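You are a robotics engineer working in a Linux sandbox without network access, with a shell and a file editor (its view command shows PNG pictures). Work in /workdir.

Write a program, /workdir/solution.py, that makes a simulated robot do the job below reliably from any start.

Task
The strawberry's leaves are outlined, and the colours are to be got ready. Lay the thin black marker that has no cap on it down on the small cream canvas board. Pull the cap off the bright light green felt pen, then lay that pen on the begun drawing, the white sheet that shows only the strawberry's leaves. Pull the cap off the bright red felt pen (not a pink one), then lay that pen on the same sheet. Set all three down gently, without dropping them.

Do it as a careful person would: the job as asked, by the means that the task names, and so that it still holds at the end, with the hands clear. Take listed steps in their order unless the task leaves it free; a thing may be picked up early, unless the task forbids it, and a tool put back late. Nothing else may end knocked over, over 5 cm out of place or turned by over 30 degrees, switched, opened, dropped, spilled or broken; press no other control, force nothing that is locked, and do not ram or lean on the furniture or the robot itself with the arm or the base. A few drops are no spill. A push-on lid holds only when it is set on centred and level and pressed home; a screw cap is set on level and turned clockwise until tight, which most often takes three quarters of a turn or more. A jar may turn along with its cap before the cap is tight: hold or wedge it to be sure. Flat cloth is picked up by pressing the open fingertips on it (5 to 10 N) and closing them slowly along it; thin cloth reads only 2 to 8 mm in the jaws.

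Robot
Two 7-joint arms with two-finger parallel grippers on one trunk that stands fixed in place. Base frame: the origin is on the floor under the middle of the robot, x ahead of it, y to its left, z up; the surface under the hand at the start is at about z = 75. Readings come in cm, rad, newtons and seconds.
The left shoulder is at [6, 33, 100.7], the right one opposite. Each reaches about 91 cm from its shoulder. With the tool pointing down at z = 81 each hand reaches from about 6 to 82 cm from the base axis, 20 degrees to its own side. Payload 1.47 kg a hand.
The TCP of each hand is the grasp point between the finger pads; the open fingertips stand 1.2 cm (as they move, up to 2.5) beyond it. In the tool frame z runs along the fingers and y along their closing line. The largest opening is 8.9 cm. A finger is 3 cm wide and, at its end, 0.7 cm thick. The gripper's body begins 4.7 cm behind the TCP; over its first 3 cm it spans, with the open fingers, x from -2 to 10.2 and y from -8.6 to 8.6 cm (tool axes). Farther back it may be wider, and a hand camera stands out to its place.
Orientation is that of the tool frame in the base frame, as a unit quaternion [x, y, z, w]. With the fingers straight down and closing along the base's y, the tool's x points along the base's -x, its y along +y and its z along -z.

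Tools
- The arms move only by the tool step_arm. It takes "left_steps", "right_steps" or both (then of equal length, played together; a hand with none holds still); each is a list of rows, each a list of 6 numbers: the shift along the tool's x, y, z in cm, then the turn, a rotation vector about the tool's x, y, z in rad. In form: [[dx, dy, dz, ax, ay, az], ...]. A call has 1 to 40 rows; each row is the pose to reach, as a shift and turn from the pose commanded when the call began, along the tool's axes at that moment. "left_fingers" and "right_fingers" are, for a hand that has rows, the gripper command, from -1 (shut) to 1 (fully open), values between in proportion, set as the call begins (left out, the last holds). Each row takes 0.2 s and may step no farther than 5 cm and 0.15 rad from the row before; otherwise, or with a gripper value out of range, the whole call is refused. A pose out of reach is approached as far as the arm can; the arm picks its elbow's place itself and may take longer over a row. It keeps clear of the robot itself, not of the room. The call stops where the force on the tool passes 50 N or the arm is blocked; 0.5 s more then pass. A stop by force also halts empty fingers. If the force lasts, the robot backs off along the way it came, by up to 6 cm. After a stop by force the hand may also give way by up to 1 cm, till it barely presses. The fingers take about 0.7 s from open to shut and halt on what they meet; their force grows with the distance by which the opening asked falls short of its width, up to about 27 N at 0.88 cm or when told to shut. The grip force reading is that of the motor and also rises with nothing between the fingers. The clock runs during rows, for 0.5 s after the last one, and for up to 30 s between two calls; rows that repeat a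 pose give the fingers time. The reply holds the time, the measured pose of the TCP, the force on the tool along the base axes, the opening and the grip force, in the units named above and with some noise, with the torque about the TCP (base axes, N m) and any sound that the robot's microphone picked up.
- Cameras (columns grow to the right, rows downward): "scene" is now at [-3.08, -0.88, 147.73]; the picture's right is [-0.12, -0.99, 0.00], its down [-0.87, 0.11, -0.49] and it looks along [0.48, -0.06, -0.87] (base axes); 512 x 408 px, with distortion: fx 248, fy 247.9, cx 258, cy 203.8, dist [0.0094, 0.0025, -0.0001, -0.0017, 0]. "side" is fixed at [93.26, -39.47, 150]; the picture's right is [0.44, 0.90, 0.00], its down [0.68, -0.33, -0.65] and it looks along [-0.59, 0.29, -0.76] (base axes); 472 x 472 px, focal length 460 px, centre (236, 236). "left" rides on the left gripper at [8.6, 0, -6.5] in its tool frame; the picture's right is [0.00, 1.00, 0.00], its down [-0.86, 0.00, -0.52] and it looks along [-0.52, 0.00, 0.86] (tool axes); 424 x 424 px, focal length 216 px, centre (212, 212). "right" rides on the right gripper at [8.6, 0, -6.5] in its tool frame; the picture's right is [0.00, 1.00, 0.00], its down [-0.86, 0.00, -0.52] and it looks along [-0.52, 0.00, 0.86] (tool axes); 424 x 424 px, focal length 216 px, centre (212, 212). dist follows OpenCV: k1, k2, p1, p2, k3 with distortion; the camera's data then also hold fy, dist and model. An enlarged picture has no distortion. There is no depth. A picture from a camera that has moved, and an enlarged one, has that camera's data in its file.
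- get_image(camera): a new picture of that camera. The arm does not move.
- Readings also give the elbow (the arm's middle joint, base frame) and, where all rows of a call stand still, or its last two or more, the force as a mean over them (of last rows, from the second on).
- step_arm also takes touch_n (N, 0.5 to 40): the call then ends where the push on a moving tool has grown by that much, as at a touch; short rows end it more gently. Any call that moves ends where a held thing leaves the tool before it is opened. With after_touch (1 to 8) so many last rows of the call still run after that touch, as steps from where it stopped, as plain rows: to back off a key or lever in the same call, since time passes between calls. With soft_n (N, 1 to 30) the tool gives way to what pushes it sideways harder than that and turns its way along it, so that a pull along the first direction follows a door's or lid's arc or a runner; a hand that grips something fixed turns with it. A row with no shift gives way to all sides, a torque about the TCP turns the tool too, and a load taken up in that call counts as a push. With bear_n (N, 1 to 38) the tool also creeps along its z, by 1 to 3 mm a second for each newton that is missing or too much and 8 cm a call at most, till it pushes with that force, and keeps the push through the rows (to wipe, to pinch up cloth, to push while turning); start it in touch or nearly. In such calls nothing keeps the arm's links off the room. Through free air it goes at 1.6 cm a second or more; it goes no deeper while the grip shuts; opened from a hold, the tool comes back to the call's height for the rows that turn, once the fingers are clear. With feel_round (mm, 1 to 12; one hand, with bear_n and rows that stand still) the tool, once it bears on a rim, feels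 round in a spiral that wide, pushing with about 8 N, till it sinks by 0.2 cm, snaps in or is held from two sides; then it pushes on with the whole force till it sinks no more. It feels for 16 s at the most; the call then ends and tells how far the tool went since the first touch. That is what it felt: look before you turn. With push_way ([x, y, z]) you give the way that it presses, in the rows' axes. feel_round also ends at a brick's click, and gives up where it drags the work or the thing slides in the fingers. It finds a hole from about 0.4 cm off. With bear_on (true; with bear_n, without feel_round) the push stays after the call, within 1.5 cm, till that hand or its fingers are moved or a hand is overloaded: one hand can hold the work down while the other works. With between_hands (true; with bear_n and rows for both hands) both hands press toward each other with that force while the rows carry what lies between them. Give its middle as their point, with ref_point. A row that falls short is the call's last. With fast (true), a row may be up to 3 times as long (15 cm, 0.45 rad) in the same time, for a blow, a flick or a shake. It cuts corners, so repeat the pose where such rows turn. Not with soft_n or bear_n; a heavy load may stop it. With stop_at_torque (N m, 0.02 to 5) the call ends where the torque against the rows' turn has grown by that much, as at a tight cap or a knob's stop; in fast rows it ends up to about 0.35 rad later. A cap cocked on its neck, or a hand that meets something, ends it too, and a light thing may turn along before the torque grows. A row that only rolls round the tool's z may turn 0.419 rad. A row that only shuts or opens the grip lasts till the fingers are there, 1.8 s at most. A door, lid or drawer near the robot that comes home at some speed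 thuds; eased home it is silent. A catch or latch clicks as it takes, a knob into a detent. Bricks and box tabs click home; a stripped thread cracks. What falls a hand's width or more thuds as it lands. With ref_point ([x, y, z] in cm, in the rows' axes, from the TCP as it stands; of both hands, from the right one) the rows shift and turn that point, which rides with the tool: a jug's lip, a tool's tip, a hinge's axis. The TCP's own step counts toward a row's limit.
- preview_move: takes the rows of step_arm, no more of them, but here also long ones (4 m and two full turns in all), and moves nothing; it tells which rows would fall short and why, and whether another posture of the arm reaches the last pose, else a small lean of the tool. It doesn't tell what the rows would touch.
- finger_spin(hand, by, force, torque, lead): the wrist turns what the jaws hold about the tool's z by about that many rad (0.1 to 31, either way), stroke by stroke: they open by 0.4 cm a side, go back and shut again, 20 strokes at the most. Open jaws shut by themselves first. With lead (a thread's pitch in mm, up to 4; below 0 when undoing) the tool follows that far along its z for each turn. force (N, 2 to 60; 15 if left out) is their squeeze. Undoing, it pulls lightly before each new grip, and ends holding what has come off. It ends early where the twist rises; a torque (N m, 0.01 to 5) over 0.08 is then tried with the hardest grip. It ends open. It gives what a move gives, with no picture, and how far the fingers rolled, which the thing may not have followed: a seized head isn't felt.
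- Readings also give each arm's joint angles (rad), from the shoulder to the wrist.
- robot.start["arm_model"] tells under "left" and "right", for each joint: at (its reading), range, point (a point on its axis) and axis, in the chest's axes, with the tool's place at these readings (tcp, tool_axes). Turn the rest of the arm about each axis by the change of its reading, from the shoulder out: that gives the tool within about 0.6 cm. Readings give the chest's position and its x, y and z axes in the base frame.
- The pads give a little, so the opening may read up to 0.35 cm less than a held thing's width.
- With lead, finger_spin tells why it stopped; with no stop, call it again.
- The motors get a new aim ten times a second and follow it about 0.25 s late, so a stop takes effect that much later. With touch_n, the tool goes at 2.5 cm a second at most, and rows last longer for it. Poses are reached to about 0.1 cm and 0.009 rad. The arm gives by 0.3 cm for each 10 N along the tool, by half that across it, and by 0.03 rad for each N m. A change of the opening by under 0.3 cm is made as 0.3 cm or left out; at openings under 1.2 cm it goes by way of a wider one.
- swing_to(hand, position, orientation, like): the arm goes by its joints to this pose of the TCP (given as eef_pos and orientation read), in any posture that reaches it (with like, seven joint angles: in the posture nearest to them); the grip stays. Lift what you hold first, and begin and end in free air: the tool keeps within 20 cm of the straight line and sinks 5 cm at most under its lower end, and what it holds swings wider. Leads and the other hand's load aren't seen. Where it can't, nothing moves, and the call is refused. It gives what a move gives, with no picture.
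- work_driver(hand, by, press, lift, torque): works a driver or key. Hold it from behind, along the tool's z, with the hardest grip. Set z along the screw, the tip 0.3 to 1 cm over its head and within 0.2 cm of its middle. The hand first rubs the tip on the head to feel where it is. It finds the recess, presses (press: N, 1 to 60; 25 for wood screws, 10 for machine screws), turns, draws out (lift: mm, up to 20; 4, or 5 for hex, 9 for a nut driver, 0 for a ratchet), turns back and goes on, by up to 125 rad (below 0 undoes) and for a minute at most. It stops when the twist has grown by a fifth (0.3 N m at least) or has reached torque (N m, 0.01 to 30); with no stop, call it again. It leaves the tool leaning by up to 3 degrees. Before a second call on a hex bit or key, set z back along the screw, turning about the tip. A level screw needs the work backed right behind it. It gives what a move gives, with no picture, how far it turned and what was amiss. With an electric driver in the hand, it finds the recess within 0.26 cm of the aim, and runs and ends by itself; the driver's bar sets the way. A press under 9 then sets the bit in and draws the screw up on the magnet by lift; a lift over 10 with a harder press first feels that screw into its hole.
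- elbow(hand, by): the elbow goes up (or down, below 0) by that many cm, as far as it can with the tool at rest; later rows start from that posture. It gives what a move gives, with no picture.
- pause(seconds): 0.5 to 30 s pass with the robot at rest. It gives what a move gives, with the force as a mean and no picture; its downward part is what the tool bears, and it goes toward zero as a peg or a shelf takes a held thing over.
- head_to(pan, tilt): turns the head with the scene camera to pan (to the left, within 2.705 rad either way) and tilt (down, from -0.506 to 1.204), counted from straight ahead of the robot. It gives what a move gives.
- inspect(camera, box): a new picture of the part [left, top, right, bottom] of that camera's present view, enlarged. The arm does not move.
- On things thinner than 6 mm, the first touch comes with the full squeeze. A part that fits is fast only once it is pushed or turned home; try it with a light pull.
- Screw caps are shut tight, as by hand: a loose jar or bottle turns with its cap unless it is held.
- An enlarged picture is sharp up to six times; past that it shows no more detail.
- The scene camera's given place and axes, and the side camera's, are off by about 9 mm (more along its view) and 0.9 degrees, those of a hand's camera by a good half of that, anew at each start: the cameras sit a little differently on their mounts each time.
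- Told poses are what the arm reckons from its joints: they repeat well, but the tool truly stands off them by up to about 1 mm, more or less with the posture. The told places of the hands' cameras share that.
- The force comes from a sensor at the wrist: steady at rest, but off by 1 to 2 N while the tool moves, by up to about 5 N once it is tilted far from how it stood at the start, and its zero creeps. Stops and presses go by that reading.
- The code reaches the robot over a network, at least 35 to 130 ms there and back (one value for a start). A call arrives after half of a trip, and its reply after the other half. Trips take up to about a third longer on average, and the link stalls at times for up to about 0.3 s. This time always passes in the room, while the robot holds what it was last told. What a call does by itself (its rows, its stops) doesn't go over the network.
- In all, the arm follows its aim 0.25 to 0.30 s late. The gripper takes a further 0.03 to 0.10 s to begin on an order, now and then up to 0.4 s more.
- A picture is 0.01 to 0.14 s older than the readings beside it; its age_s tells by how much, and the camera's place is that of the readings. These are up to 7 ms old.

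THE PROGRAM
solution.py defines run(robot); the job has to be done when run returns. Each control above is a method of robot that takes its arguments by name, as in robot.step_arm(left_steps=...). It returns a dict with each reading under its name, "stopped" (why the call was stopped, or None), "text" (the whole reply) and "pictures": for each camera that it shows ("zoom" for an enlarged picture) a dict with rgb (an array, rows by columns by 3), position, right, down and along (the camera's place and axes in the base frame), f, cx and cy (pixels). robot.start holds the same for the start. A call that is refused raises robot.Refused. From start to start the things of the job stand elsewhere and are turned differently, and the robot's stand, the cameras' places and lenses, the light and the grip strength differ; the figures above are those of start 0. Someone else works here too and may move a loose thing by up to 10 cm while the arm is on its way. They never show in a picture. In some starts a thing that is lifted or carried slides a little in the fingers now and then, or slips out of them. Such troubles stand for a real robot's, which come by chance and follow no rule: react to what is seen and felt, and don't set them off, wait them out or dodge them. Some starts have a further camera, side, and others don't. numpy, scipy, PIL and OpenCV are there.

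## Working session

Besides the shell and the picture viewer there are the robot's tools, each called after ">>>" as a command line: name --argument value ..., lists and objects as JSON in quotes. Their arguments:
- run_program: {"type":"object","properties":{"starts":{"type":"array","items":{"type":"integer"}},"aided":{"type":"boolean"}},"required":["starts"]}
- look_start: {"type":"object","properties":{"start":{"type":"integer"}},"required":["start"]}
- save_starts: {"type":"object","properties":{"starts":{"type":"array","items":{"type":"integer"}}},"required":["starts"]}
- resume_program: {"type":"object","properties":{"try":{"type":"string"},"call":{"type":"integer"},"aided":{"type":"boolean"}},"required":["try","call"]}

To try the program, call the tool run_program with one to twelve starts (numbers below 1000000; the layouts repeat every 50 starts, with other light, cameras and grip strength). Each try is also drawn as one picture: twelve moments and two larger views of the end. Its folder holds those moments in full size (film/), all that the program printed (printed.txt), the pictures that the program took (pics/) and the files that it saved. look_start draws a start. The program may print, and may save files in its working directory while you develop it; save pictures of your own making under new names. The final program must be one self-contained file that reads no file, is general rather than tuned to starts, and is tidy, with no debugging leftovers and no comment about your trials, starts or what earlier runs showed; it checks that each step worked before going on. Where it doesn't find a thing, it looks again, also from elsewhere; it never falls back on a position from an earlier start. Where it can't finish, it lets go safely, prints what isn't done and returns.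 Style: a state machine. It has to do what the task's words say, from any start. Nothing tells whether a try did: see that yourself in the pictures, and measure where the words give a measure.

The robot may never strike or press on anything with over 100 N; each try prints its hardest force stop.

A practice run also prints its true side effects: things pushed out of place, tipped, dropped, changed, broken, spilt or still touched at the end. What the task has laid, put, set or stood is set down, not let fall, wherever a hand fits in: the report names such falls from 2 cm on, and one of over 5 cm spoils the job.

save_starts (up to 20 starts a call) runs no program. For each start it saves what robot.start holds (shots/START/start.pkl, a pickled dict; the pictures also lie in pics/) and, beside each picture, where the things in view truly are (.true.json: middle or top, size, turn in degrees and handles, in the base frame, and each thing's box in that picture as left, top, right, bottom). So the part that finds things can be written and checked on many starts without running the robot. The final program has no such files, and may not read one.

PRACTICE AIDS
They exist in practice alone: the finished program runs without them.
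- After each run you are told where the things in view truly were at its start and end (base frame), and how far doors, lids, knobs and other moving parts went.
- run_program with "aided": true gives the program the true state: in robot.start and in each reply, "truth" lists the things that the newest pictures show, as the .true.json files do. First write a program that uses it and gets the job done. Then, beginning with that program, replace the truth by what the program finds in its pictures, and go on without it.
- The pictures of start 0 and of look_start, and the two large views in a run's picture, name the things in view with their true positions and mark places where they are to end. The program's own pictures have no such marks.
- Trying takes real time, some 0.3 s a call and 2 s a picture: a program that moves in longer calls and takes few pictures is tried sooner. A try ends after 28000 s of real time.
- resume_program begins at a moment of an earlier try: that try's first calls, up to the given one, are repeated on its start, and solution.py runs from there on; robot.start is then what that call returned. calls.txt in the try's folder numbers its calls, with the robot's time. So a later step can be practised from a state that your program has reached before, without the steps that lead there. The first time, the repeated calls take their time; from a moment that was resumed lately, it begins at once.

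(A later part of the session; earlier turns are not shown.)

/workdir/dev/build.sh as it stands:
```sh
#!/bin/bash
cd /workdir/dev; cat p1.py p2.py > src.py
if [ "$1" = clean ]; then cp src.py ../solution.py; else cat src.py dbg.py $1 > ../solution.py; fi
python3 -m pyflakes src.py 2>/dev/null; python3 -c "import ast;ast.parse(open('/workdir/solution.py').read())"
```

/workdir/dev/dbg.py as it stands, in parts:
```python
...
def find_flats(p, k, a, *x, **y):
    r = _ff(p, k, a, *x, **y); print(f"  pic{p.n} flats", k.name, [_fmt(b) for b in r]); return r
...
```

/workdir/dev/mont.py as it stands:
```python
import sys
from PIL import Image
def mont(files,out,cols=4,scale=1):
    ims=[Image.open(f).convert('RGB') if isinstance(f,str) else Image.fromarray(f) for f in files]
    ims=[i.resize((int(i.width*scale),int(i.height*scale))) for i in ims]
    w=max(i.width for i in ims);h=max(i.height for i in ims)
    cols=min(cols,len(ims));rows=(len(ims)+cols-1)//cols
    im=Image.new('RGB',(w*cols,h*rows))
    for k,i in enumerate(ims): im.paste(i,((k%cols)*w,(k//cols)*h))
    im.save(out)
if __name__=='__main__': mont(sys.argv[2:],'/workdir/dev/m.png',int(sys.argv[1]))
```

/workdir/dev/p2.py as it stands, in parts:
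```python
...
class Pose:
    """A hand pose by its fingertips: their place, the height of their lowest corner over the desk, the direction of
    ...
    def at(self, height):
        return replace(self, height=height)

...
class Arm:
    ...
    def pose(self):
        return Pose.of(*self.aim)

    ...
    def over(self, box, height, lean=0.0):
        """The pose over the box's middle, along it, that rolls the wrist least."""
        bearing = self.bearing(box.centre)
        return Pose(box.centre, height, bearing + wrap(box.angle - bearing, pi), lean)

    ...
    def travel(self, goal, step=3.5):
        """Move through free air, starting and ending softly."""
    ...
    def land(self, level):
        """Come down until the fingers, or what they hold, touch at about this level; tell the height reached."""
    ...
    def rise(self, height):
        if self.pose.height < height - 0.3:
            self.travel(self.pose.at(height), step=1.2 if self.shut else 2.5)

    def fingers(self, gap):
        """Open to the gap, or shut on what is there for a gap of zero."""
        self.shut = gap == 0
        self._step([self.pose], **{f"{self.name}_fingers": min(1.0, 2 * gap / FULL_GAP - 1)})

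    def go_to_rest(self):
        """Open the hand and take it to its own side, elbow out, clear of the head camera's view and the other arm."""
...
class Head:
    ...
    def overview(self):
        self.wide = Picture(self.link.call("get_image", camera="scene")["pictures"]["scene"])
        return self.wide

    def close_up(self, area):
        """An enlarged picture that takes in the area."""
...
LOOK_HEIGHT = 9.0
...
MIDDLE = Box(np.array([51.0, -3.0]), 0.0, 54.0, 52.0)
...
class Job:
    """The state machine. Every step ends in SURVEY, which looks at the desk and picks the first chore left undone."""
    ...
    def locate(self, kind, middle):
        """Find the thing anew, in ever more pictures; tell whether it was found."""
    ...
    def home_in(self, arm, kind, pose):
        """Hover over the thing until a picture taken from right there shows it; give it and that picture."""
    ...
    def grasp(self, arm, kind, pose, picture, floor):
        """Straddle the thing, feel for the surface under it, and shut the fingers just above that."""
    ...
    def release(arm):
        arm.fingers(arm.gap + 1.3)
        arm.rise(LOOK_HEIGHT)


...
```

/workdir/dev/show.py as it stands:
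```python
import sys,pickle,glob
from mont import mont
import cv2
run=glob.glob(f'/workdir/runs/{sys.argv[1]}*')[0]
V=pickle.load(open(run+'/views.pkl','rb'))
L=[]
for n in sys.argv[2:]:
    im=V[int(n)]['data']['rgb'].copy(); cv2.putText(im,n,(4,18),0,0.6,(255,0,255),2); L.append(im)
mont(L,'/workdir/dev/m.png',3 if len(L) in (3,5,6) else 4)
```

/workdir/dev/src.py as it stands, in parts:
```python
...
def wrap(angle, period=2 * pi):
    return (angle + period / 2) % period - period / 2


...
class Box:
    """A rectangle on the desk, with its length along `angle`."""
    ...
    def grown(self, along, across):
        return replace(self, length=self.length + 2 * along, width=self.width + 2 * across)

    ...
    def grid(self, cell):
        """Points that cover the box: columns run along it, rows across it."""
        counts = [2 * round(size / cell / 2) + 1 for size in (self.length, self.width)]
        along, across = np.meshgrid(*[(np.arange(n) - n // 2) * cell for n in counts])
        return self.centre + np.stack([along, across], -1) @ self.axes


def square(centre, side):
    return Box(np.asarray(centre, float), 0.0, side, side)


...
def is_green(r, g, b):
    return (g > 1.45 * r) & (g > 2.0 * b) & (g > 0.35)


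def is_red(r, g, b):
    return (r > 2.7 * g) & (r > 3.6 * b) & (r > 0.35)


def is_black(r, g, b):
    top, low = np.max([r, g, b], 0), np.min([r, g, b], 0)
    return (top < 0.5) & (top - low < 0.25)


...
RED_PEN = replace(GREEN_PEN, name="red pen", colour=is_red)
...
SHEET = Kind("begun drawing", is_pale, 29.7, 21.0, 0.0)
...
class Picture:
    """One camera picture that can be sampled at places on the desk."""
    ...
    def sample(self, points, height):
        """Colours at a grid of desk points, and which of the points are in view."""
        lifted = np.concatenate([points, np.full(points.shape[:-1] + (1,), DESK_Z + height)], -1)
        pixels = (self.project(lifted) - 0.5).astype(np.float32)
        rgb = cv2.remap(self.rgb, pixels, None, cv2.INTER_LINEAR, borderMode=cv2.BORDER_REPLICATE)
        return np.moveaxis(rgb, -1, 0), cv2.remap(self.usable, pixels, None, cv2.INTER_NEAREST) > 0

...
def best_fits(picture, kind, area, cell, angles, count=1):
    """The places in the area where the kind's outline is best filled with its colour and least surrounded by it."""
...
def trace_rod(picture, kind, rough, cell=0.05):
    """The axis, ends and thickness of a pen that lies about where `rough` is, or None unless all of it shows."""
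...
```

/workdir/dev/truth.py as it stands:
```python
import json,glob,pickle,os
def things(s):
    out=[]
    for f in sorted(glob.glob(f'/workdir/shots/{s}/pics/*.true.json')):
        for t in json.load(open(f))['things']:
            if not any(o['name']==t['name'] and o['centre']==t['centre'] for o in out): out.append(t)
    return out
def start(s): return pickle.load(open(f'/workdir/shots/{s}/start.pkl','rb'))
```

View /workdir/dev/m.png

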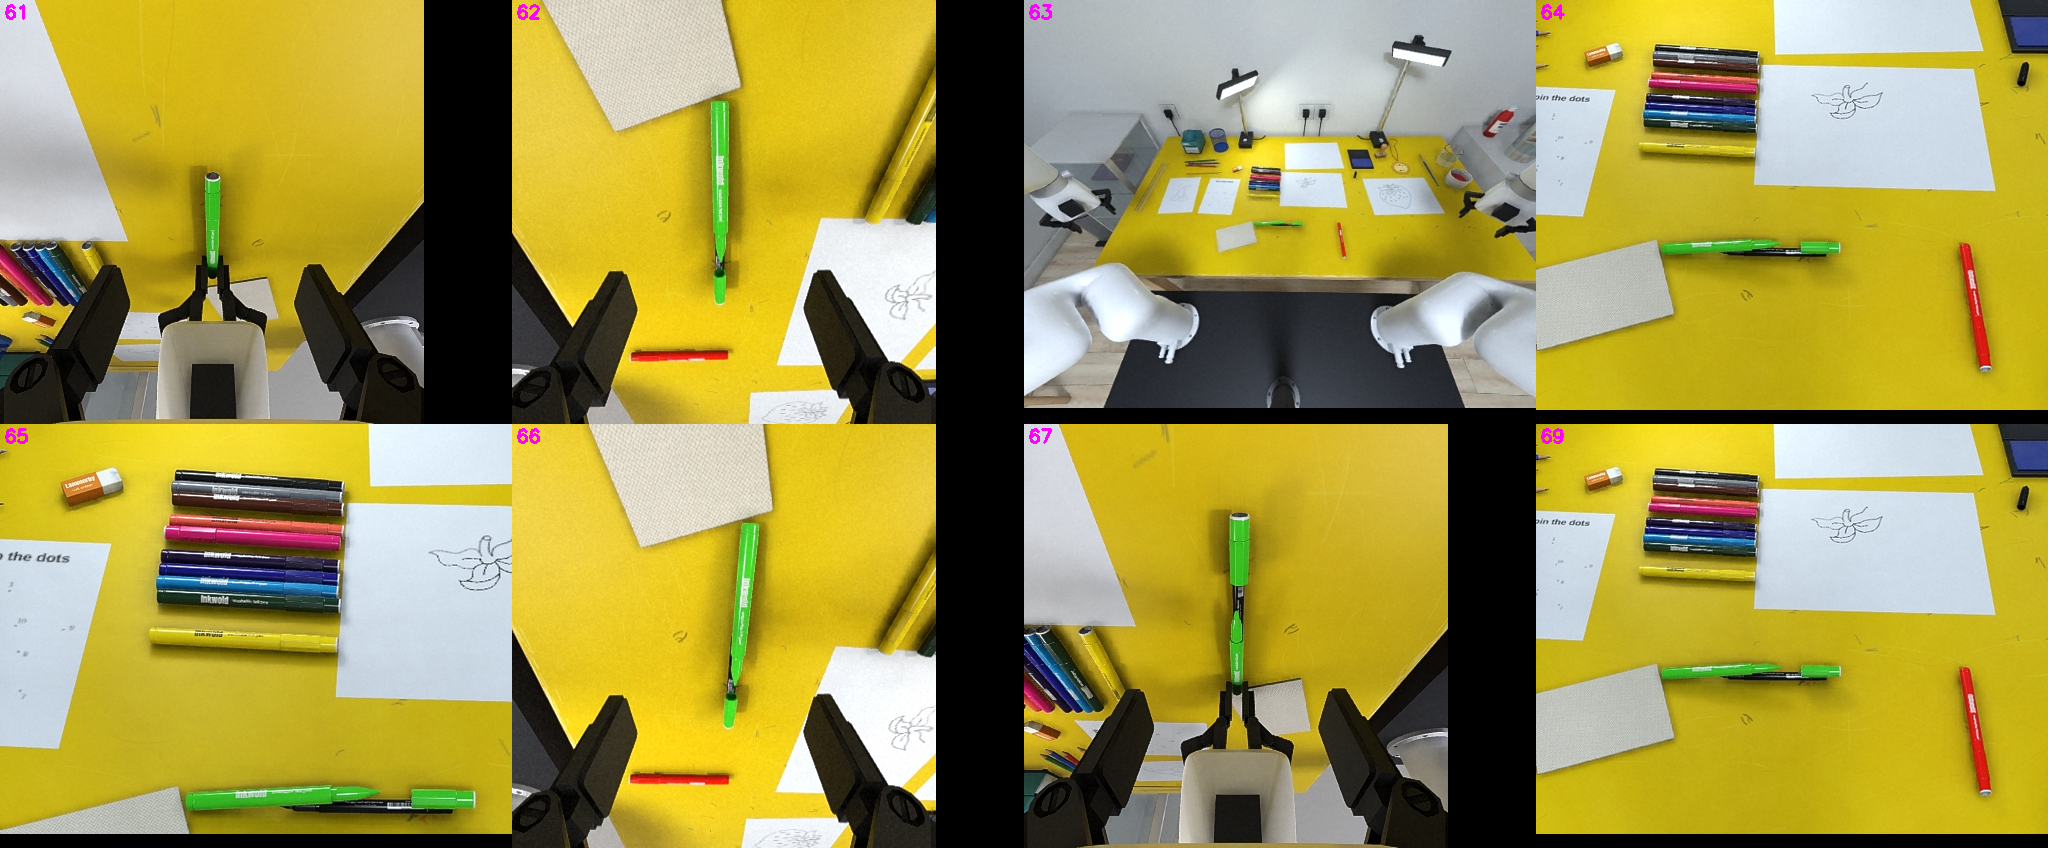

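```bash
cd /workdir/dev; cat > e1.py <<'EOF'
def run(robot):
    job = Job(robot)
    try:
        for arm in job.arms: arm.go_to_rest()
        job.head.overview(); mid = job.head.close_up(MIDDLE)
        job.locate(SHEET, mid); job.locate(RED_PEN, mid)
        arm = job.arms[0]
        rod, picture = job.home_in(arm, RED_PEN, arm.over(job.places[RED_PEN], LOOK_HEIGHT))
        job.grasp(arm, RED_PEN, Pose(rod.centre, LOOK_HEIGHT, arm.pose.yaw + wrap(rod.angle - arm.pose.yaw, pi)), picture, 0.0)
        level = arm.pose.height
        arm.rise(3.0)
        sheet = job.places[SHEET]
        area = sheet.grown(8, 8)
        def watch(tag):
            print("WATCH", tag); find_flats(job.head.close_up(area), SHEET, square(sheet.centre, 20), 0.4)
        for k, mode in enumerate(("none", "touch", "touch")):
            goal = Box(sheet.centre + [-4.0 + 0.5 * k, 3.0], sheet.angle, 14, 1.3)
            arm.travel(arm.over(goal, 3.0), step=2.5)
            watch("above")
            if mode == "none":
                arm.travel(arm.pose.at(level + 0.1), step=0.7)
            else:
                arm.land(level)
            watch("down " + mode)
            arm.fingers(arm.gap + 1.3)
            watch("open")
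            arm.travel(arm.pose.at(level + 0.05), step=0.7)
            arm.fingers(0)
            arm.rise(3.0)
        arm.travel(arm.pose.at(level + 0.1), step=0.7)
        job.release(arm)
        watch("end")
    finally:
        pickle.dump([dict(data=p.data, position=p.position, usable=p.usable) for p in _pics], open("views.pkl", "wb"))
EOF
./build.sh e1.py
```

```text
(no output)
```

>>> run_program --starts '[2]'

```text
start 2: the program ran to its end; ended at 71 s after 50 calls; force stops 0; side effects: none; picture: runs/006_start2/film.png
truly, at the start (base frame, cm): fine marker middle [65.4, -17.6, 75.5], turned 142.0 degrees; canvas board middle [37.0, 19.1, 75.2], turned 107.0 degrees; lime felt pen middle [36.0, -12.0, 75.6], turned -90.0 degrees; begun strawberry drawing middle [62.1, -12.6, 75.0], its own corners [[52.0, 2.5, 75.0], [51.2, -27.2, 75.0], [72.2, -27.7, 75.0], [73.0, 2.0, 75.0]], 100% lying open; felt pen middle [36.0, -22.0, 75.6], turned -90.0 degrees; felt pen cap middle [30.3, -22.0, 75.6], turned -90.0 degrees; lime felt pen cap middle [30.3, -12.0, 75.6], turned -90.0 degrees; felt pen cap middle [56.8, 4.7, 75.6], turned -3.0 degrees; felt pen middle [57.1, 10.5, 75.6], turned -3.0 degrees; forest felt pen cap middle [60.8, 4.6, 75.6], turned -4.0 degrees; sky felt pen cap middle [62.2, 4.8, 75.6], turned -4.0 degrees; forest felt pen middle [61.2, 10.3, 75.6], turned -4.0 degrees; navy felt pen cap middle [63.5, 4.7, 75.6], turned 86.0 degrees; sky felt pen middle [62.6, 10.5, 75.6], turned -4.0 degrees; navy felt pen middle [64.0, 10.5, 75.6], turned 86.0 degrees; felt pen cap middle [65.1, 4.7, 75.6], turned -4.0 degrees
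truly, at the end (base frame, cm): fine marker middle [67.9, -18.8, 75.5], turned 138.0 degrees; canvas board middle [37.0, 19.1, 75.2], turned 107.0 degrees; lime felt pen middle [36.0, -12.0, 75.6], turned -90.0 degrees; begun strawberry drawing middle [64.7, -13.4, 75.0], its own corners [[55.7, 2.4, 75.0], [52.8, -27.2, 75.0], [73.7, -29.2, 75.0], [76.6, 0.4, 75.0]], 100% lying open; felt pen middle [56.0, -10.3, 75.7], turned -2.0 degrees; felt pen cap middle [55.7, -16.1, 75.7], turned -2.0 degrees; felt pen cap middle [56.8, 4.7, 75.6], turned -3.0 degrees; forest felt pen cap middle [60.8, 4.6, 75.6], turned -4.0 degrees; sky felt pen cap middle [62.2, 4.8, 75.6], turned -4.0 degrees; navy felt pen cap middle [63.5, 4.7, 75.6], turned 86.0 degrees; felt pen cap middle [65.1, 4.7, 75.6], turned -4.0 degrees; salmon felt pen cap middle [69.1, 4.5, 75.6], turned -5.0 degrees; felt pen cap middle [71.7, 4.5, 75.6], turned -5.0 degrees; felt pen middle [57.1, 10.5, 75.6], turned -3.0 degrees; magenta felt pen middle [68.1, 9.5, 75.6], turned -5.0 degrees; forest felt pen middle [61.2, 10.3, 75.6], turned -4.0 degrees
0.9, 1.1, 1.9, -0.9, 1.1, -0.5] 
WATCH above
  pic9 flats begun drawing ['(59.93,-14.03) a87.0 L29.70 w21.00']
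    48.0 step_ r n2 (55.45,-10.75) h2.16 y88 l0 gap 1.29 F[-0.1, 0.1, -0.1] q[-0.5, 0.9, 1.1, 1.9, -0.9, 1.0, -0.5] 
    51.0 step_ r n14 (55.47,-10.74) h0.21 y88 l0 gap 1.29 F[-0.2, 0.0, 0.6] q[-0.5, 0.9, 1.1, 1.9, -1.0, 1.0, -0.5] ['stopped in row 12 (right hand): the force on the tool changed by as much as was asked; the commanded pose now ']
WATCH down touch
  pic10 flats begun drawing []
    52.4 step_ r n1 (55.45,-10.74) h0.21 y88 l0 gap 2.55 F[-0.1, 0.0, 0.0] q[-0.5, 0.9, 1.1, 1.9, -1.0, 1.0, -0.5] 
WATCH open
  pic11 flats begun drawing []
    53.6 step_ r n2 (55.45,-10.74) h0.21 y88 l0 gap 2.55 F[0.0, -0.1, 0.0] q[-0.5, 0.9, 1.1, 1.9, -1.0, 1.0, -0.5] 
    55.0 step_ r n1 (55.46,-10.74) h0.21 y88 l0 gap 1.29 F[-0.1, -0.1, -0.1] q[-0.5, 0.9, 1.1, 1.9, -1.0, 1.0, -0.5] 
    56.2 step_ r n3 (55.46,-10.75) h2.99 y88 l0 gap 1.29 F[0.1, 0.2, -0.3] q[-0.5, 0.9, 1.1, 1.9, -0.9, 1.1, -0.5] 
    57.3 step_ r n2 (55.93,-10.83) h2.97 y88 l0 gap 1.29 F[0.0, -0.2, -0.3] q[-0.5, 0.9, 1.1, 1.8, -0.9, 1.1, -0.5] 
WATCH above
  pic12 flats begun drawing []
    58.6 step_ r n2 (55.92,-10.83) h2.16 y88 l0 gap 1.29 F[0.2, 0.2, 0.1] q[-0.5, 0.9, 1.1, 1.8, -0.9, 1.1, -0.5] 
    61.8 step_ r n14 (55.97,-10.76) h0.21 y88 l0 gap 1.29 F[-0.5, 0.4, 1.0] q[-0.5, 0.9, 1.1, 1.8, -1.0, 1.0, -0.5] ['stopped in row 13 (right hand): the force on the tool changed by as much as was asked; the commanded pose now ']
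WATCH down touch
  pic13 flats begun drawing []
    63.2 step_ r n1 (55.99,-10.77) h0.20 y88 l0 gap 2.55 F[-0.2, 0.1, 0.1] q[-0.5, 0.9, 1.1, 1.8, -1.0, 1.0, -0.5] 
WATCH open
  pic14 flats begun drawing []
    64.5 step_ r n2 (55.99,-10.77) h0.21 y88 l0 gap 2.55 F[-0.2, 0.0, 0.1] q[-0.5, 0.9, 1.1, 1.8, -1.0, 1.0, -0.5] 
    65.5 step_ r n1 (55.99,-10.77) h0.20 y88 l0 gap 1.33 F[0.0, 0.1, 0.1] q[-0.5, 0.9, 1.1, 1.8, -1.0, 1.0, -0.5] 
    66.9 step_ r n3 (55.95,-10.78) h3.03 y88 l0 gap 1.29 F[0.0, 0.1, -0.1] q[-0.5, 0.9, 1.1, 1.8, -0.9, 1.1, -0.5] 
    68.3 step_ r n4 (55.97,-10.77) h0.29 y88 l0 gap 1.29 F[-0.1, 0.0, 0.0] q[-0.5, 0.9, 1.1, 1.8, -0.9, 1.0, -0.5] 
    69.4 step_ r n1 (55.95,-10.77) h0.26 y88 l0 gap 2.55 F[-0.1, 0.0, -0.1] q[-0.5, 0.9, 1.1, 1.9, -0.9, 1.0, -0.5] 
    70.9 step_ r n4 (55.95,-10.80) h8.99 y88 l0 gap 2.55 F[0.0, -0.2, 0.0] q[-0.6, 0.8, 1.2, 1.8, -0.8, 1.2, -0.6] 
WATCH end
  pic15 flats begun drawing ['(62.04,-14.76) a84.0 L29.70 w21.00']
```

```bash
cd /workdir/runs/006*; cut -c1-150 printed.txt | sed -n 1,50p; cd /workdir/dev; python3 show.py 006 6 7 8 9 10 12 13 15
```

```text
     6.8 swing r n0 (32.17,-59.18) h17.04 y-45 l-0 gap 8.89 F[-0.1, 0.2, 0.0] q[-2.6, 0.9, 2.0, 2.4, -0.8, 1.4, 0.7] 
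    11.5 step_ l n20 (46.29,34.37) h22.20 y-68 l-0 gap 8.89 F[0.1, 0.1, -0.2] q[0.2, -0.2, -0.2, 2.2, -0.1, 1.2, -1.2] 
    16.2 step_ l n20 (32.21,59.13) h16.97 y45 l-0 gap 8.89 F[-0.1, -0.1, 0.0] q[-0.3, -0.3, -0.4, 2.4, -0.2, 1.0, 0.1] 
    19.9 swing l n0 (32.19,59.12) h17.02 y45 l-0 gap 8.89 F[0.4, -0.5, 0.3] q[-2.5, 0.9, 2.0, 2.4, -0.8, 1.4, 0.7] 
  pic3 flats begun drawing ['(58.98,-13.79) a88.0 L29.70 w21.00']
  pic4 ink 7.5
  pic3 rod red pen (33.38,-22.90) a-0.6 L14.07 w1.15
    24.4 step_ r n13 (33.32,-22.84) h8.88 y-1 l0 gap 8.89 F[0.0, -0.3, -0.4] q[-1.9, 0.7, 2.2, 2.8, -0.7, 1.0, 0.9] 
  pic5 rod red pen (35.64,-22.00) a0.1 L14.28 w1.15
    25.9 step_ r n1 (33.34,-22.87) h8.90 y-1 l0 gap 3.57 F[0.1, 0.0, 0.0] q[-1.9, 0.7, 2.2, 2.8, -0.7, 1.0, 0.9] 
    27.4 step_ r n4 (35.55,-22.02) h2.08 y-0 l0 gap 3.57 F[-0.9, 0.3, 0.1] q[-1.6, 0.4, 1.9, 2.7, -0.7, 0.6, 0.9] 
    28.5 step_ r n2 (35.52,-22.03) h1.89 y0 l0 gap 3.57 F[-0.2, 0.3, -0.1] q[-1.6, 0.4, 1.9, 2.8, -0.7, 0.6, 0.8] 
    31.4 step_ r n14 (35.60,-22.04) h0.00 y0 l0 gap 3.57 F[-0.3, -0.3, 1.2] q[-1.5, 0.3, 1.7, 2.8, -0.7, 0.5, 0.8] ['stopped in row 12 (right hand): t
    32.5 step_ r n2 (35.59,-21.94) h0.22 y0 l0 gap 3.57 F[-0.1, 0.1, -0.1] q[-1.5, 0.3, 1.7, 2.8, -0.7, 0.5, 0.8] 
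    33.6 step_ r n1 (35.59,-21.94) h0.21 y0 l0 gap 1.29 F[0.0, 0.2, -0.2] q[-1.5, 0.3, 1.7, 2.8, -0.7, 0.5, 0.8] 
    34.9 step_ r n3 (35.63,-21.93) h2.97 y0 l0 gap 1.29 F[-0.1, 0.5, 0.0] q[-1.7, 0.4, 1.9, 2.7, -0.7, 0.7, 0.9] 
    38.8 step_ r n16 (54.97,-10.70) h2.95 y88 l0 gap 1.29 F[-0.1, 0.1, -0.2] q[-0.5, 0.9, 1.1, 1.9, -0.9, 1.1, -0.5] 
WATCH above
  pic6 flats begun drawing ['(59.48,-13.80) a88.0 L29.70 w21.00']
    40.5 step_ r n4 (54.92,-10.73) h0.21 y88 l0 gap 1.29 F[0.0, 0.0, 0.1] q[-0.5, 0.9, 1.1, 1.9, -1.0, 1.0, -0.5] 
WATCH down none
  pic7 flats begun drawing []
    41.8 step_ r n1 (54.93,-10.74) h0.22 y88 l0 gap 2.55 F[-0.1, 0.0, -0.3] q[-0.5, 0.9, 1.1, 1.9, -1.0, 1.0, -0.5] 
WATCH open
  pic8 flats begun drawing []
    43.1 step_ r n2 (54.93,-10.74) h0.22 y88 l0 gap 2.55 F[0.0, -0.1, -0.2] q[-0.5, 0.9, 1.1, 1.9, -1.0, 1.0, -0.5] 
    44.4 step_ r n1 (54.92,-10.74) h0.22 y88 l0 gap 1.29 F[-0.1, 0.0, -0.1] q[-0.5, 0.9, 1.1, 1.9, -1.0, 1.0, -0.5] 
    45.7 step_ r n3 (54.92,-10.79) h2.92 y88 l0 gap 1.29 F[-0.1, 0.2, -0.3] q[-0.5, 0.9, 1.1, 1.9, -0.9, 1.0, -0.5] 
    46.7 step_ r n2 (55.50,-10.78) h2.91 y88 l0 gap 1.29 F[-0.2, 0.0, 0.0] q[-0.5, 0.9, 1.1, 1.9, -0.9, 1.1, -0.5] 
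WATCH above
  pic9 flats begun drawing ['(59.93,-14.03) a87.0 L29.70 w21.00']
    48.0 step_ r n2 (55.45,-10.75) h2.16 y88 l0 gap 1.29 F[-0.1, 0.1, -0.1] q[-0.5, 0.9, 1.1, 1.9, -0.9, 1.0, -0.5] 
    51.0 step_ r n14 (55.47,-10.74) h0.21 y88 l0 gap 1.29 F[-0.2, 0.0, 0.6] q[-0.5, 0.9, 1.1, 1.9, -1.0, 1.0, -0.5] ['stopped in row 12 (right hand): 
WATCH down touch
  pic10 flats begun drawing []
    52.4 step_ r n1 (55.45,-10.74) h0.21 y88 l0 gap 2.55 F[-0.1, 0.0, 0.0] q[-0.5, 0.9, 1.1, 1.9, -1.0, 1.0, -0.5] 
WATCH open
  pic11 flats begun drawing []
    53.6 step_ r n2 (55.45,-10.74) h0.21 y88 l0 gap 2.55 F[0.0, -0.1, 0.0] q[-0.5, 0.9, 1.1, 1.9, -1.0, 1.0, -0.5] 
    55.0 step_ r n1 (55.46,-10.74) h0.21 y88 l0 gap 1.29 F[-0.1, -0.1, -0.1] q[-0.5, 0.9, 1.1, 1.9, -1.0, 1.0, -0.5] 
    56.2 step_ r n3 (55.46,-10.75) h2.99 y88 l0 gap 1.29 F[0.1, 0.2, -0.3] q[-0.5, 0.9, 1.1, 1.9, -0.9, 1.1, -0.5] 
    57.3 step_ r n2 (55.93,-10.83) h2.97 y88 l0 gap 1.29 F[0.0, -0.2, -0.3] q[-0.5, 0.9, 1.1, 1.8, -0.9, 1.1, -0.5] 
WATCH above
  pic12 flats begun drawing []
    58.6 step_ r n2 (55.92,-10.83) h2.16 y88 l0 gap 1.29 F[0.2, 0.2, 0.1] q[-0.5, 0.9, 1.1, 1.8, -0.9, 1.1, -0.5] 
    61.8 step_ r n14 (55.97,-10.76) h0.21 y88 l0 gap 1.29 F[-0.5, 0.4, 1.0] q[-0.5, 0.9, 1.1, 1.8, -1.0, 1.0, -0.5] ['stopped in row 13 (right hand): 
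WATCH down touch
  pic13 flats begun drawing []
    63.2 step_ r n1 (55.99,-10.77) h0.20 y88 l0 gap 2.55 F[-0.2, 0.1, 0.1] q[-0.5, 0.9, 1.1, 1.8, -1.0, 1.0, -0.5] 
WATCH open
```

View /workdir/dev/m.png

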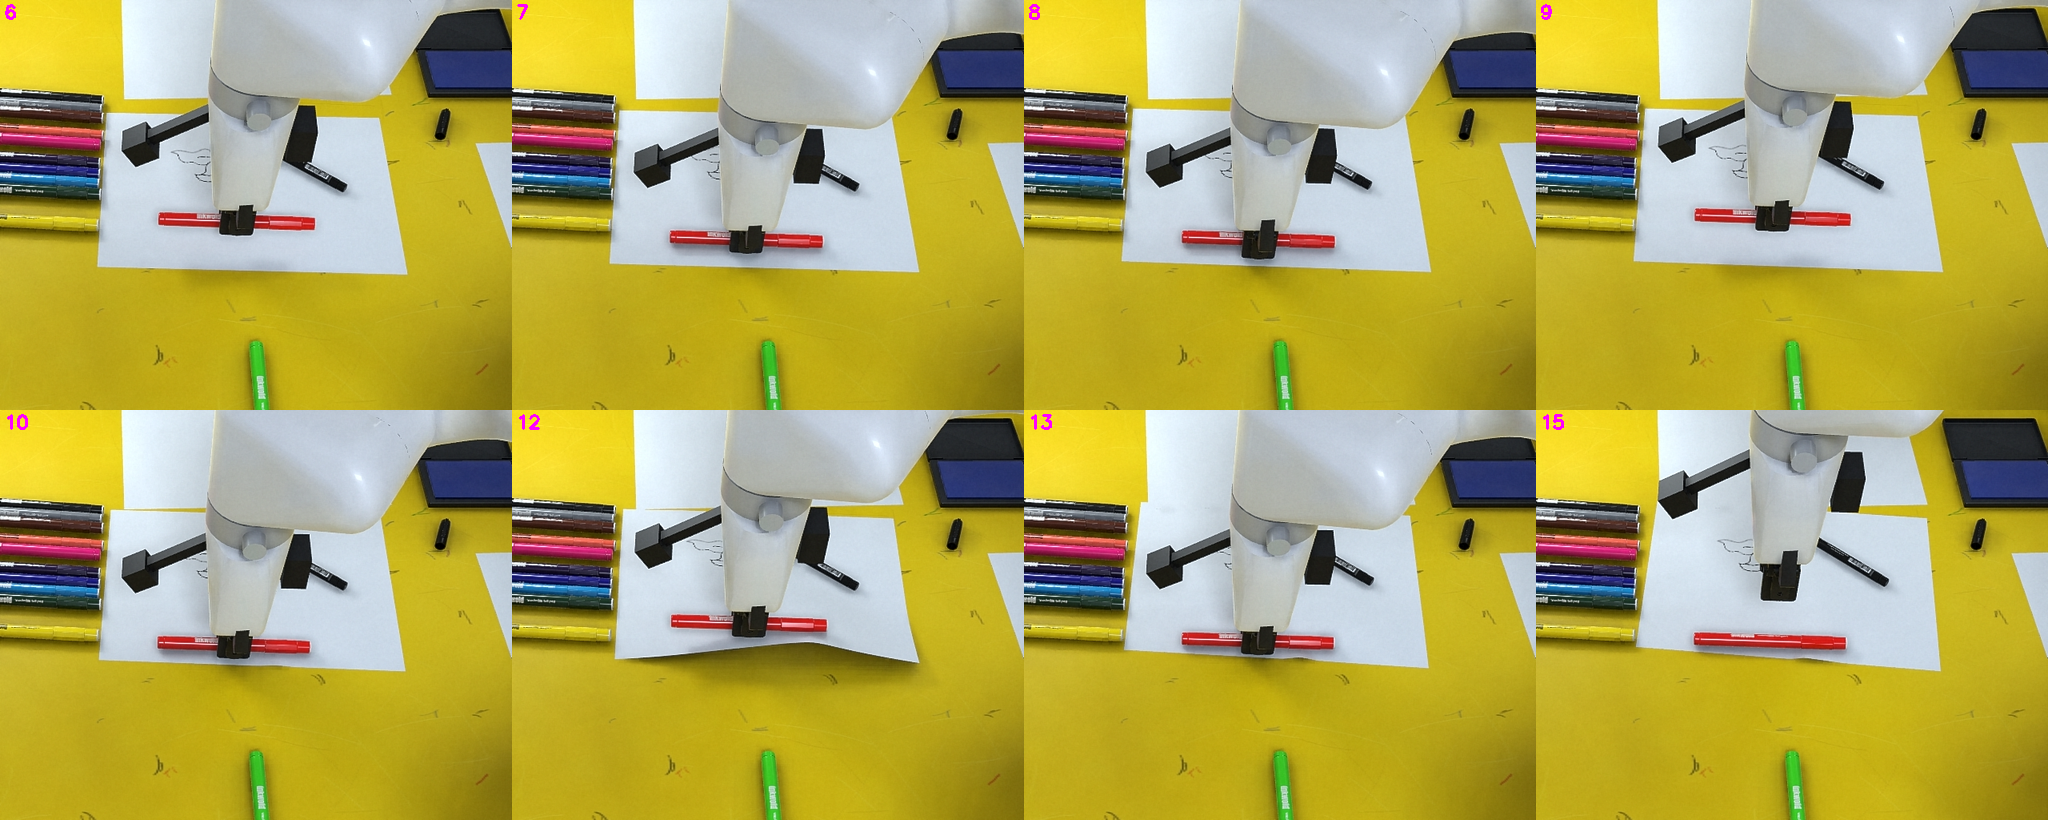

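```bash
cd /workdir/dev; cat > off.py <<'EOF'
import pickle,glob,numpy as np
import src
from src import *
_c={}
def views(run):
    if run not in _c:
        _c[run]=pickle.load(open(glob.glob(f'/workdir/runs/{run}*')[0]+'/views.pkl','rb'))
    return _c[run]
def pic(run,n):
    v=views(run)[n]; p=Picture(v['data']); p.position=v['position']; p.usable=v['usable']; return p
def fmt(b):
    return None if b is None else f"({b.centre[0]:.2f},{b.centre[1]:.2f}) a{np.degrees(wrap(b.angle,pi)):.1f} L{b.length:.2f} w{b.width:.2f}"
EOF
cat > t2.py <<'EOF'
from off import *
from truth import *
p=pic('005',102)
for rough in best_fits(p,RED_PEN,MIDDLE.grown(3,12),0.25,np.radians(np.arange(0,180,5)),count=3):
    print(fmt(rough), fmt(trace_rod(p,RED_PEN,rough)))
b=Box(np.array([53.2,-15]),pi/2,18,5)
rgb,seen=p.sample(b.grid(0.03),0.65)
m=is_red(*rgb)
im=np.vstack([(np.moveaxis(rgb,0,-1)*200).clip(0,255),np.dstack([m*255]*3)]).astype(np.uint8)
cv2.imwrite('m.png',cv2.resize(im[...,::-1],None,fx=2,fy=2))
print(np.round(rgb[:,::6,300].T,2))
print('colours')
for s in range(30):
    st=start(s); P=Picture(st['pictures']['scene']); T={t['name']:t for t in things(s)}
    out=[]
    for n in ('canvas board','begun strawberry drawing'):
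        if n not in T: out.append(None); continue
        rgb,seen=P.sample(square(T[n]['centre'][:2],4).grid(0.3),0)
        c=np.median(rgb.reshape(3,-1),1); out.append((round(float(c[0]),2),round(float(c[1]/c[0]),2),round(float(c[2]/c[0]),2)))
    print(s,out,T['canvas board']['centre'],T['canvas board']['yaw'],T['canvas board']['foot_top_z'],T['fine marker']['centre'], 'side' in st['pictures'])
EOF
python3 t2.py
```

```text
[[1.   1.06 1.12]
 [0.99 1.05 1.11]
 [0.99 1.04 1.1 ]
 [0.97 1.03 1.09]
 [0.97 1.02 1.08]
 [0.96 1.01 1.07]
 [0.94 0.98 1.04]
 [0.95 0.96 1.01]
 [1.   0.88 0.92]
 [0.94 0.62 0.65]
 [0.99 0.5  0.51]
 [1.09 0.5  0.51]
 [0.96 0.33 0.35]
 [1.13 0.49 0.52]
 [1.05 0.41 0.42]
 [0.87 0.2  0.19]
 [0.79 0.18 0.12]
 [0.69 0.24 0.11]
 [0.58 0.34 0.1 ]
 [0.51 0.39 0.05]
 [0.54 0.45 0.04]
 [0.6  0.51 0.05]
 [0.67 0.57 0.06]
 [0.74 0.64 0.07]
 [0.81 0.7  0.08]
 [0.85 0.75 0.08]
 [0.89 0.79 0.08]
 [0.93 0.82 0.08]]
colours
0 [(0.98, 0.99, 0.87), (1.01, 1.03, 1.0)] [32.7, 6.8, 75.2] 68.0 [75.0, 75.4] [70.4, -17.6, 75.5] True
1 [(1.06, 0.96, 0.89), (1.12, 1.0, 1.02)] [35.9, 31.4, 75.2] -82.0 [75.0, 75.4] [65.4, -12.6, 75.5] True
2 [(0.99, 1.02, 0.97), (1.03, 1.07, 1.13)] [37.0, 19.1, 75.2] 107.0 [75.0, 75.4] [65.4, -17.6, 75.5] True
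3 [(1.06, 0.95, 0.87), (1.08, 1.0, 1.01)] [38.6, 12.8, 75.2] 29.0 [75.0, 75.4] [65.4, -7.6, 75.5] True
4 [(1.07, 0.98, 0.89), (1.12, 1.03, 1.02)] [35.6, 22.2, 75.2] 32.0 [75.0, 75.4] [65.4, -12.6, 75.5] True
5 [(1.02, 0.96, 0.9), (1.15, 1.01, 1.03)] [32.2, 6.7, 75.2] -78.0 [75.0, 75.4] [65.4, -17.6, 75.5] True
6 [(0.88, 1.05, 1.1), (0.96, 1.1, 1.26)] [31.7, 31.3, 75.2] -131.0 [75.0, 75.4] [65.4, -12.6, 75.5] True
7 [(0.99, 0.96, 0.9), (1.09, 1.01, 1.03)] [30.9, 5.1, 75.2] -56.0 [75.0, 75.4] [65.4, -12.6, 75.5] True
8 [(1.02, 0.93, 0.83), (1.09, 0.98, 0.97)] [40.5, 2.0, 75.2] -174.0 [75.0, 75.4] [65.4, -17.6, 75.5] True
9 [(0.99, 0.96, 0.88), (1.13, 1.01, 1.03)] [42.1, 4.2, 75.2] -86.0 [75.0, 75.4] [65.4, -17.6, 75.5] True
10 [(1.05, 0.93, 0.82), (1.1, 0.97, 0.94)] [28.9, 26.4, 75.2] -82.0 [75.0, 75.4] [65.4, -12.6, 75.5] True
11 [(1.0, 0.97, 0.91), (1.13, 1.02, 1.05)] [41.1, 6.7, 75.2] 93.0 [75.0, 75.4] [70.4, -12.6, 75.5] True
12 [(1.04, 0.98, 0.9), (1.13, 1.03, 1.04)] [40.9, 6.9, 75.2] 59.0 [75.0, 75.4] [65.4, -12.6, 75.5] True
13 [(1.11, 0.96, 0.89), (1.15, 1.0, 1.01)] [35.5, 22.2, 75.2] 98.0 [75.0, 75.4] [65.4, -12.6, 75.5] True
14 [(1.07, 0.95, 0.84), (1.17, 0.99, 0.97)] [39.2, 21.9, 75.2] 105.0 [75.0, 75.4] [65.4, -17.6, 75.5] True
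15 [(1.07, 0.96, 0.88), (1.09, 1.0, 1.01)] [28.6, 28.5, 75.2] 52.0 [75.0, 75.4] [65.4, -7.6, 75.5] True
16 [(1.05, 0.94, 0.85), (1.17, 0.99, 0.98)] [35.2, 6.8, 75.2] 163.0 [75.0, 75.4] [65.4, -17.6, 75.5] True
17 [(1.09, 0.96, 0.92), (1.14, 1.0, 1.04)] [28.2, 21.4, 75.2] 163.0 [75.0, 75.4] [65.4, -12.6, 75.5] True
18 [(1.02, 0.95, 0.88), (1.16, 1.0, 1.02)] [32.5, 29.3, 75.2] 36.0 [75.0, 75.4] [70.4, -12.6, 75.5] True
19 [(0.76, 0.96, 0.88), (1.16, 1.02, 1.05)] [28.7, 30.6, 75.2] -169.0 [75.0, 75.4] [65.4, -17.6, 75.5] True
20 [(0.98, 0.95, 0.88), (1.0, 0.99, 1.0)] [28.7, 15.6, 75.2] -138.0 [75.0, 75.4] [65.4, -17.6, 75.5] True
21 [(0.94, 0.96, 0.88), (1.11, 1.0, 1.01)] [38.1, 44.8, 75.2] 8.0 [75.0, 75.4] [65.4, -7.6, 75.5] True
22 [(0.98, 0.93, 0.82), (1.12, 0.98, 0.96)] [33.4, 0.9, 75.2] -150.0 [75.0, 75.4] [65.4, -17.6, 75.5] True
23 [(1.02, 0.96, 0.89), (1.13, 1.0, 1.02)] [33.5, 9.3, 75.2] 45.0 [75.0, 75.4] [70.4, -12.6, 75.5] True
24 [(1.05, 1.0, 0.95), (1.09, 1.04, 1.09)] [34.7, 17.7, 75.2] -167.0 [75.0, 75.4] [65.4, -12.6, 75.5] True
25 [(1.04, 0.97, 0.91), (1.12, 1.01, 1.05)] [34.7, 3.6, 75.2] -13.0 [75.0, 75.4] [65.4, -12.6, 75.5] True
26 [(1.02, 0.94, 0.86), (1.15, 0.99, 0.99)] [33.2, 2.7, 75.2] -15.0 [75.0, 75.4] [70.4, -17.6, 75.5] True
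27 [(1.07, 0.94, 0.87), (1.08, 0.98, 1.0)] [40.1, 29.7, 75.2] -103.0 [75.0, 75.4] [65.4, -7.6, 75.5] True
28 [(0.99, 0.98, 0.93), (1.11, 1.03, 1.08)] [36.5, 7.4, 75.2] 110.0 [75.0, 75.4] [70.4, -17.6, 75.5] True
29 [(1.03, 0.96, 0.89), (1.12, 1.01, 1.02)] [28.2, 26.7, 75.2] -157.0 [75.0, 75.4] [65.4, -12.6, 75.5] True
```

View /workdir/dev/m.png

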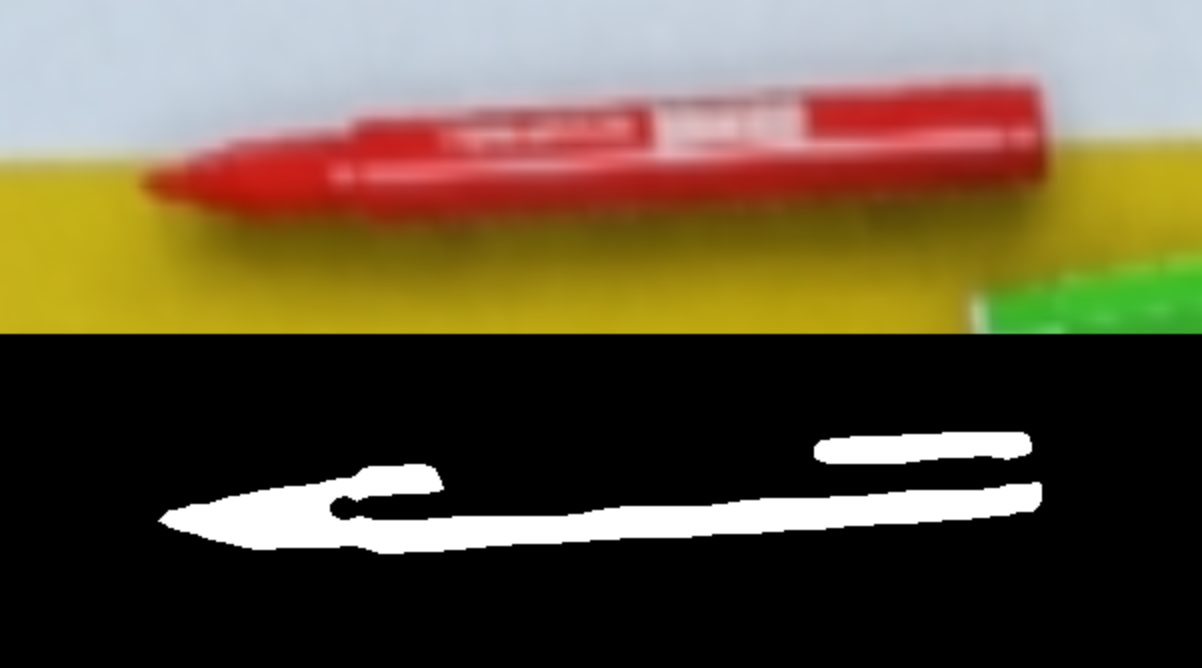

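```bash
cd /workdir/dev; cat > t2.py <<'EOF'
from off import *
from truth import *
def lax_red(r,g,b): return (r-g>0.25)&(g<0.64*r)&(b-g<0.3*(r-g))
def lax_green(r,g,b): return (g>1.15*r)&(g-b>0.22)&(g>0.3)
L=[]
for run,n in (('005',65),('005',102),('005',119),('005',99)):
    p=pic(run,n); rgb=np.moveaxis(p.rgb,-1,0)
    im=p.data['rgb'].copy(); o=im//3
    o[lax_red(*rgb)]=(255,150,150); o[is_red(*rgb)]=(255,0,0); o[lax_green(*rgb)]=(150,255,150); o[is_green(*rgb)]=(0,200,0); o[is_black(*rgb)]=(0,0,255)
    L+= [im,o]
from mont import mont
mont(L,'m.png',4)
for cam in ('scene','left','right'):
    v=[]
    for s in range(30):
        P=Picture(start(s)['pictures'][cam]); r,g,b=np.moveaxis(P.rgb,-1,0); m=(b<0.4*r)&(r>0.3)&(g>0.5*r)
        v.append(np.percentile((g/r)[m],[2,50,98]))
    v=np.array(v); print(cam,v.min(0).round(2),v.max(0).round(2))
EOF
python3 t2.py 2>&1 | grep -v Warn
```

```text
scene [0.75 0.81 0.85] [0.88 0.91 0.95]
left [0.7  0.73 0.82] [0.84 0.87 0.98]
right [0.71 0.74 0.76] [0.84 0.88 0.93]
```

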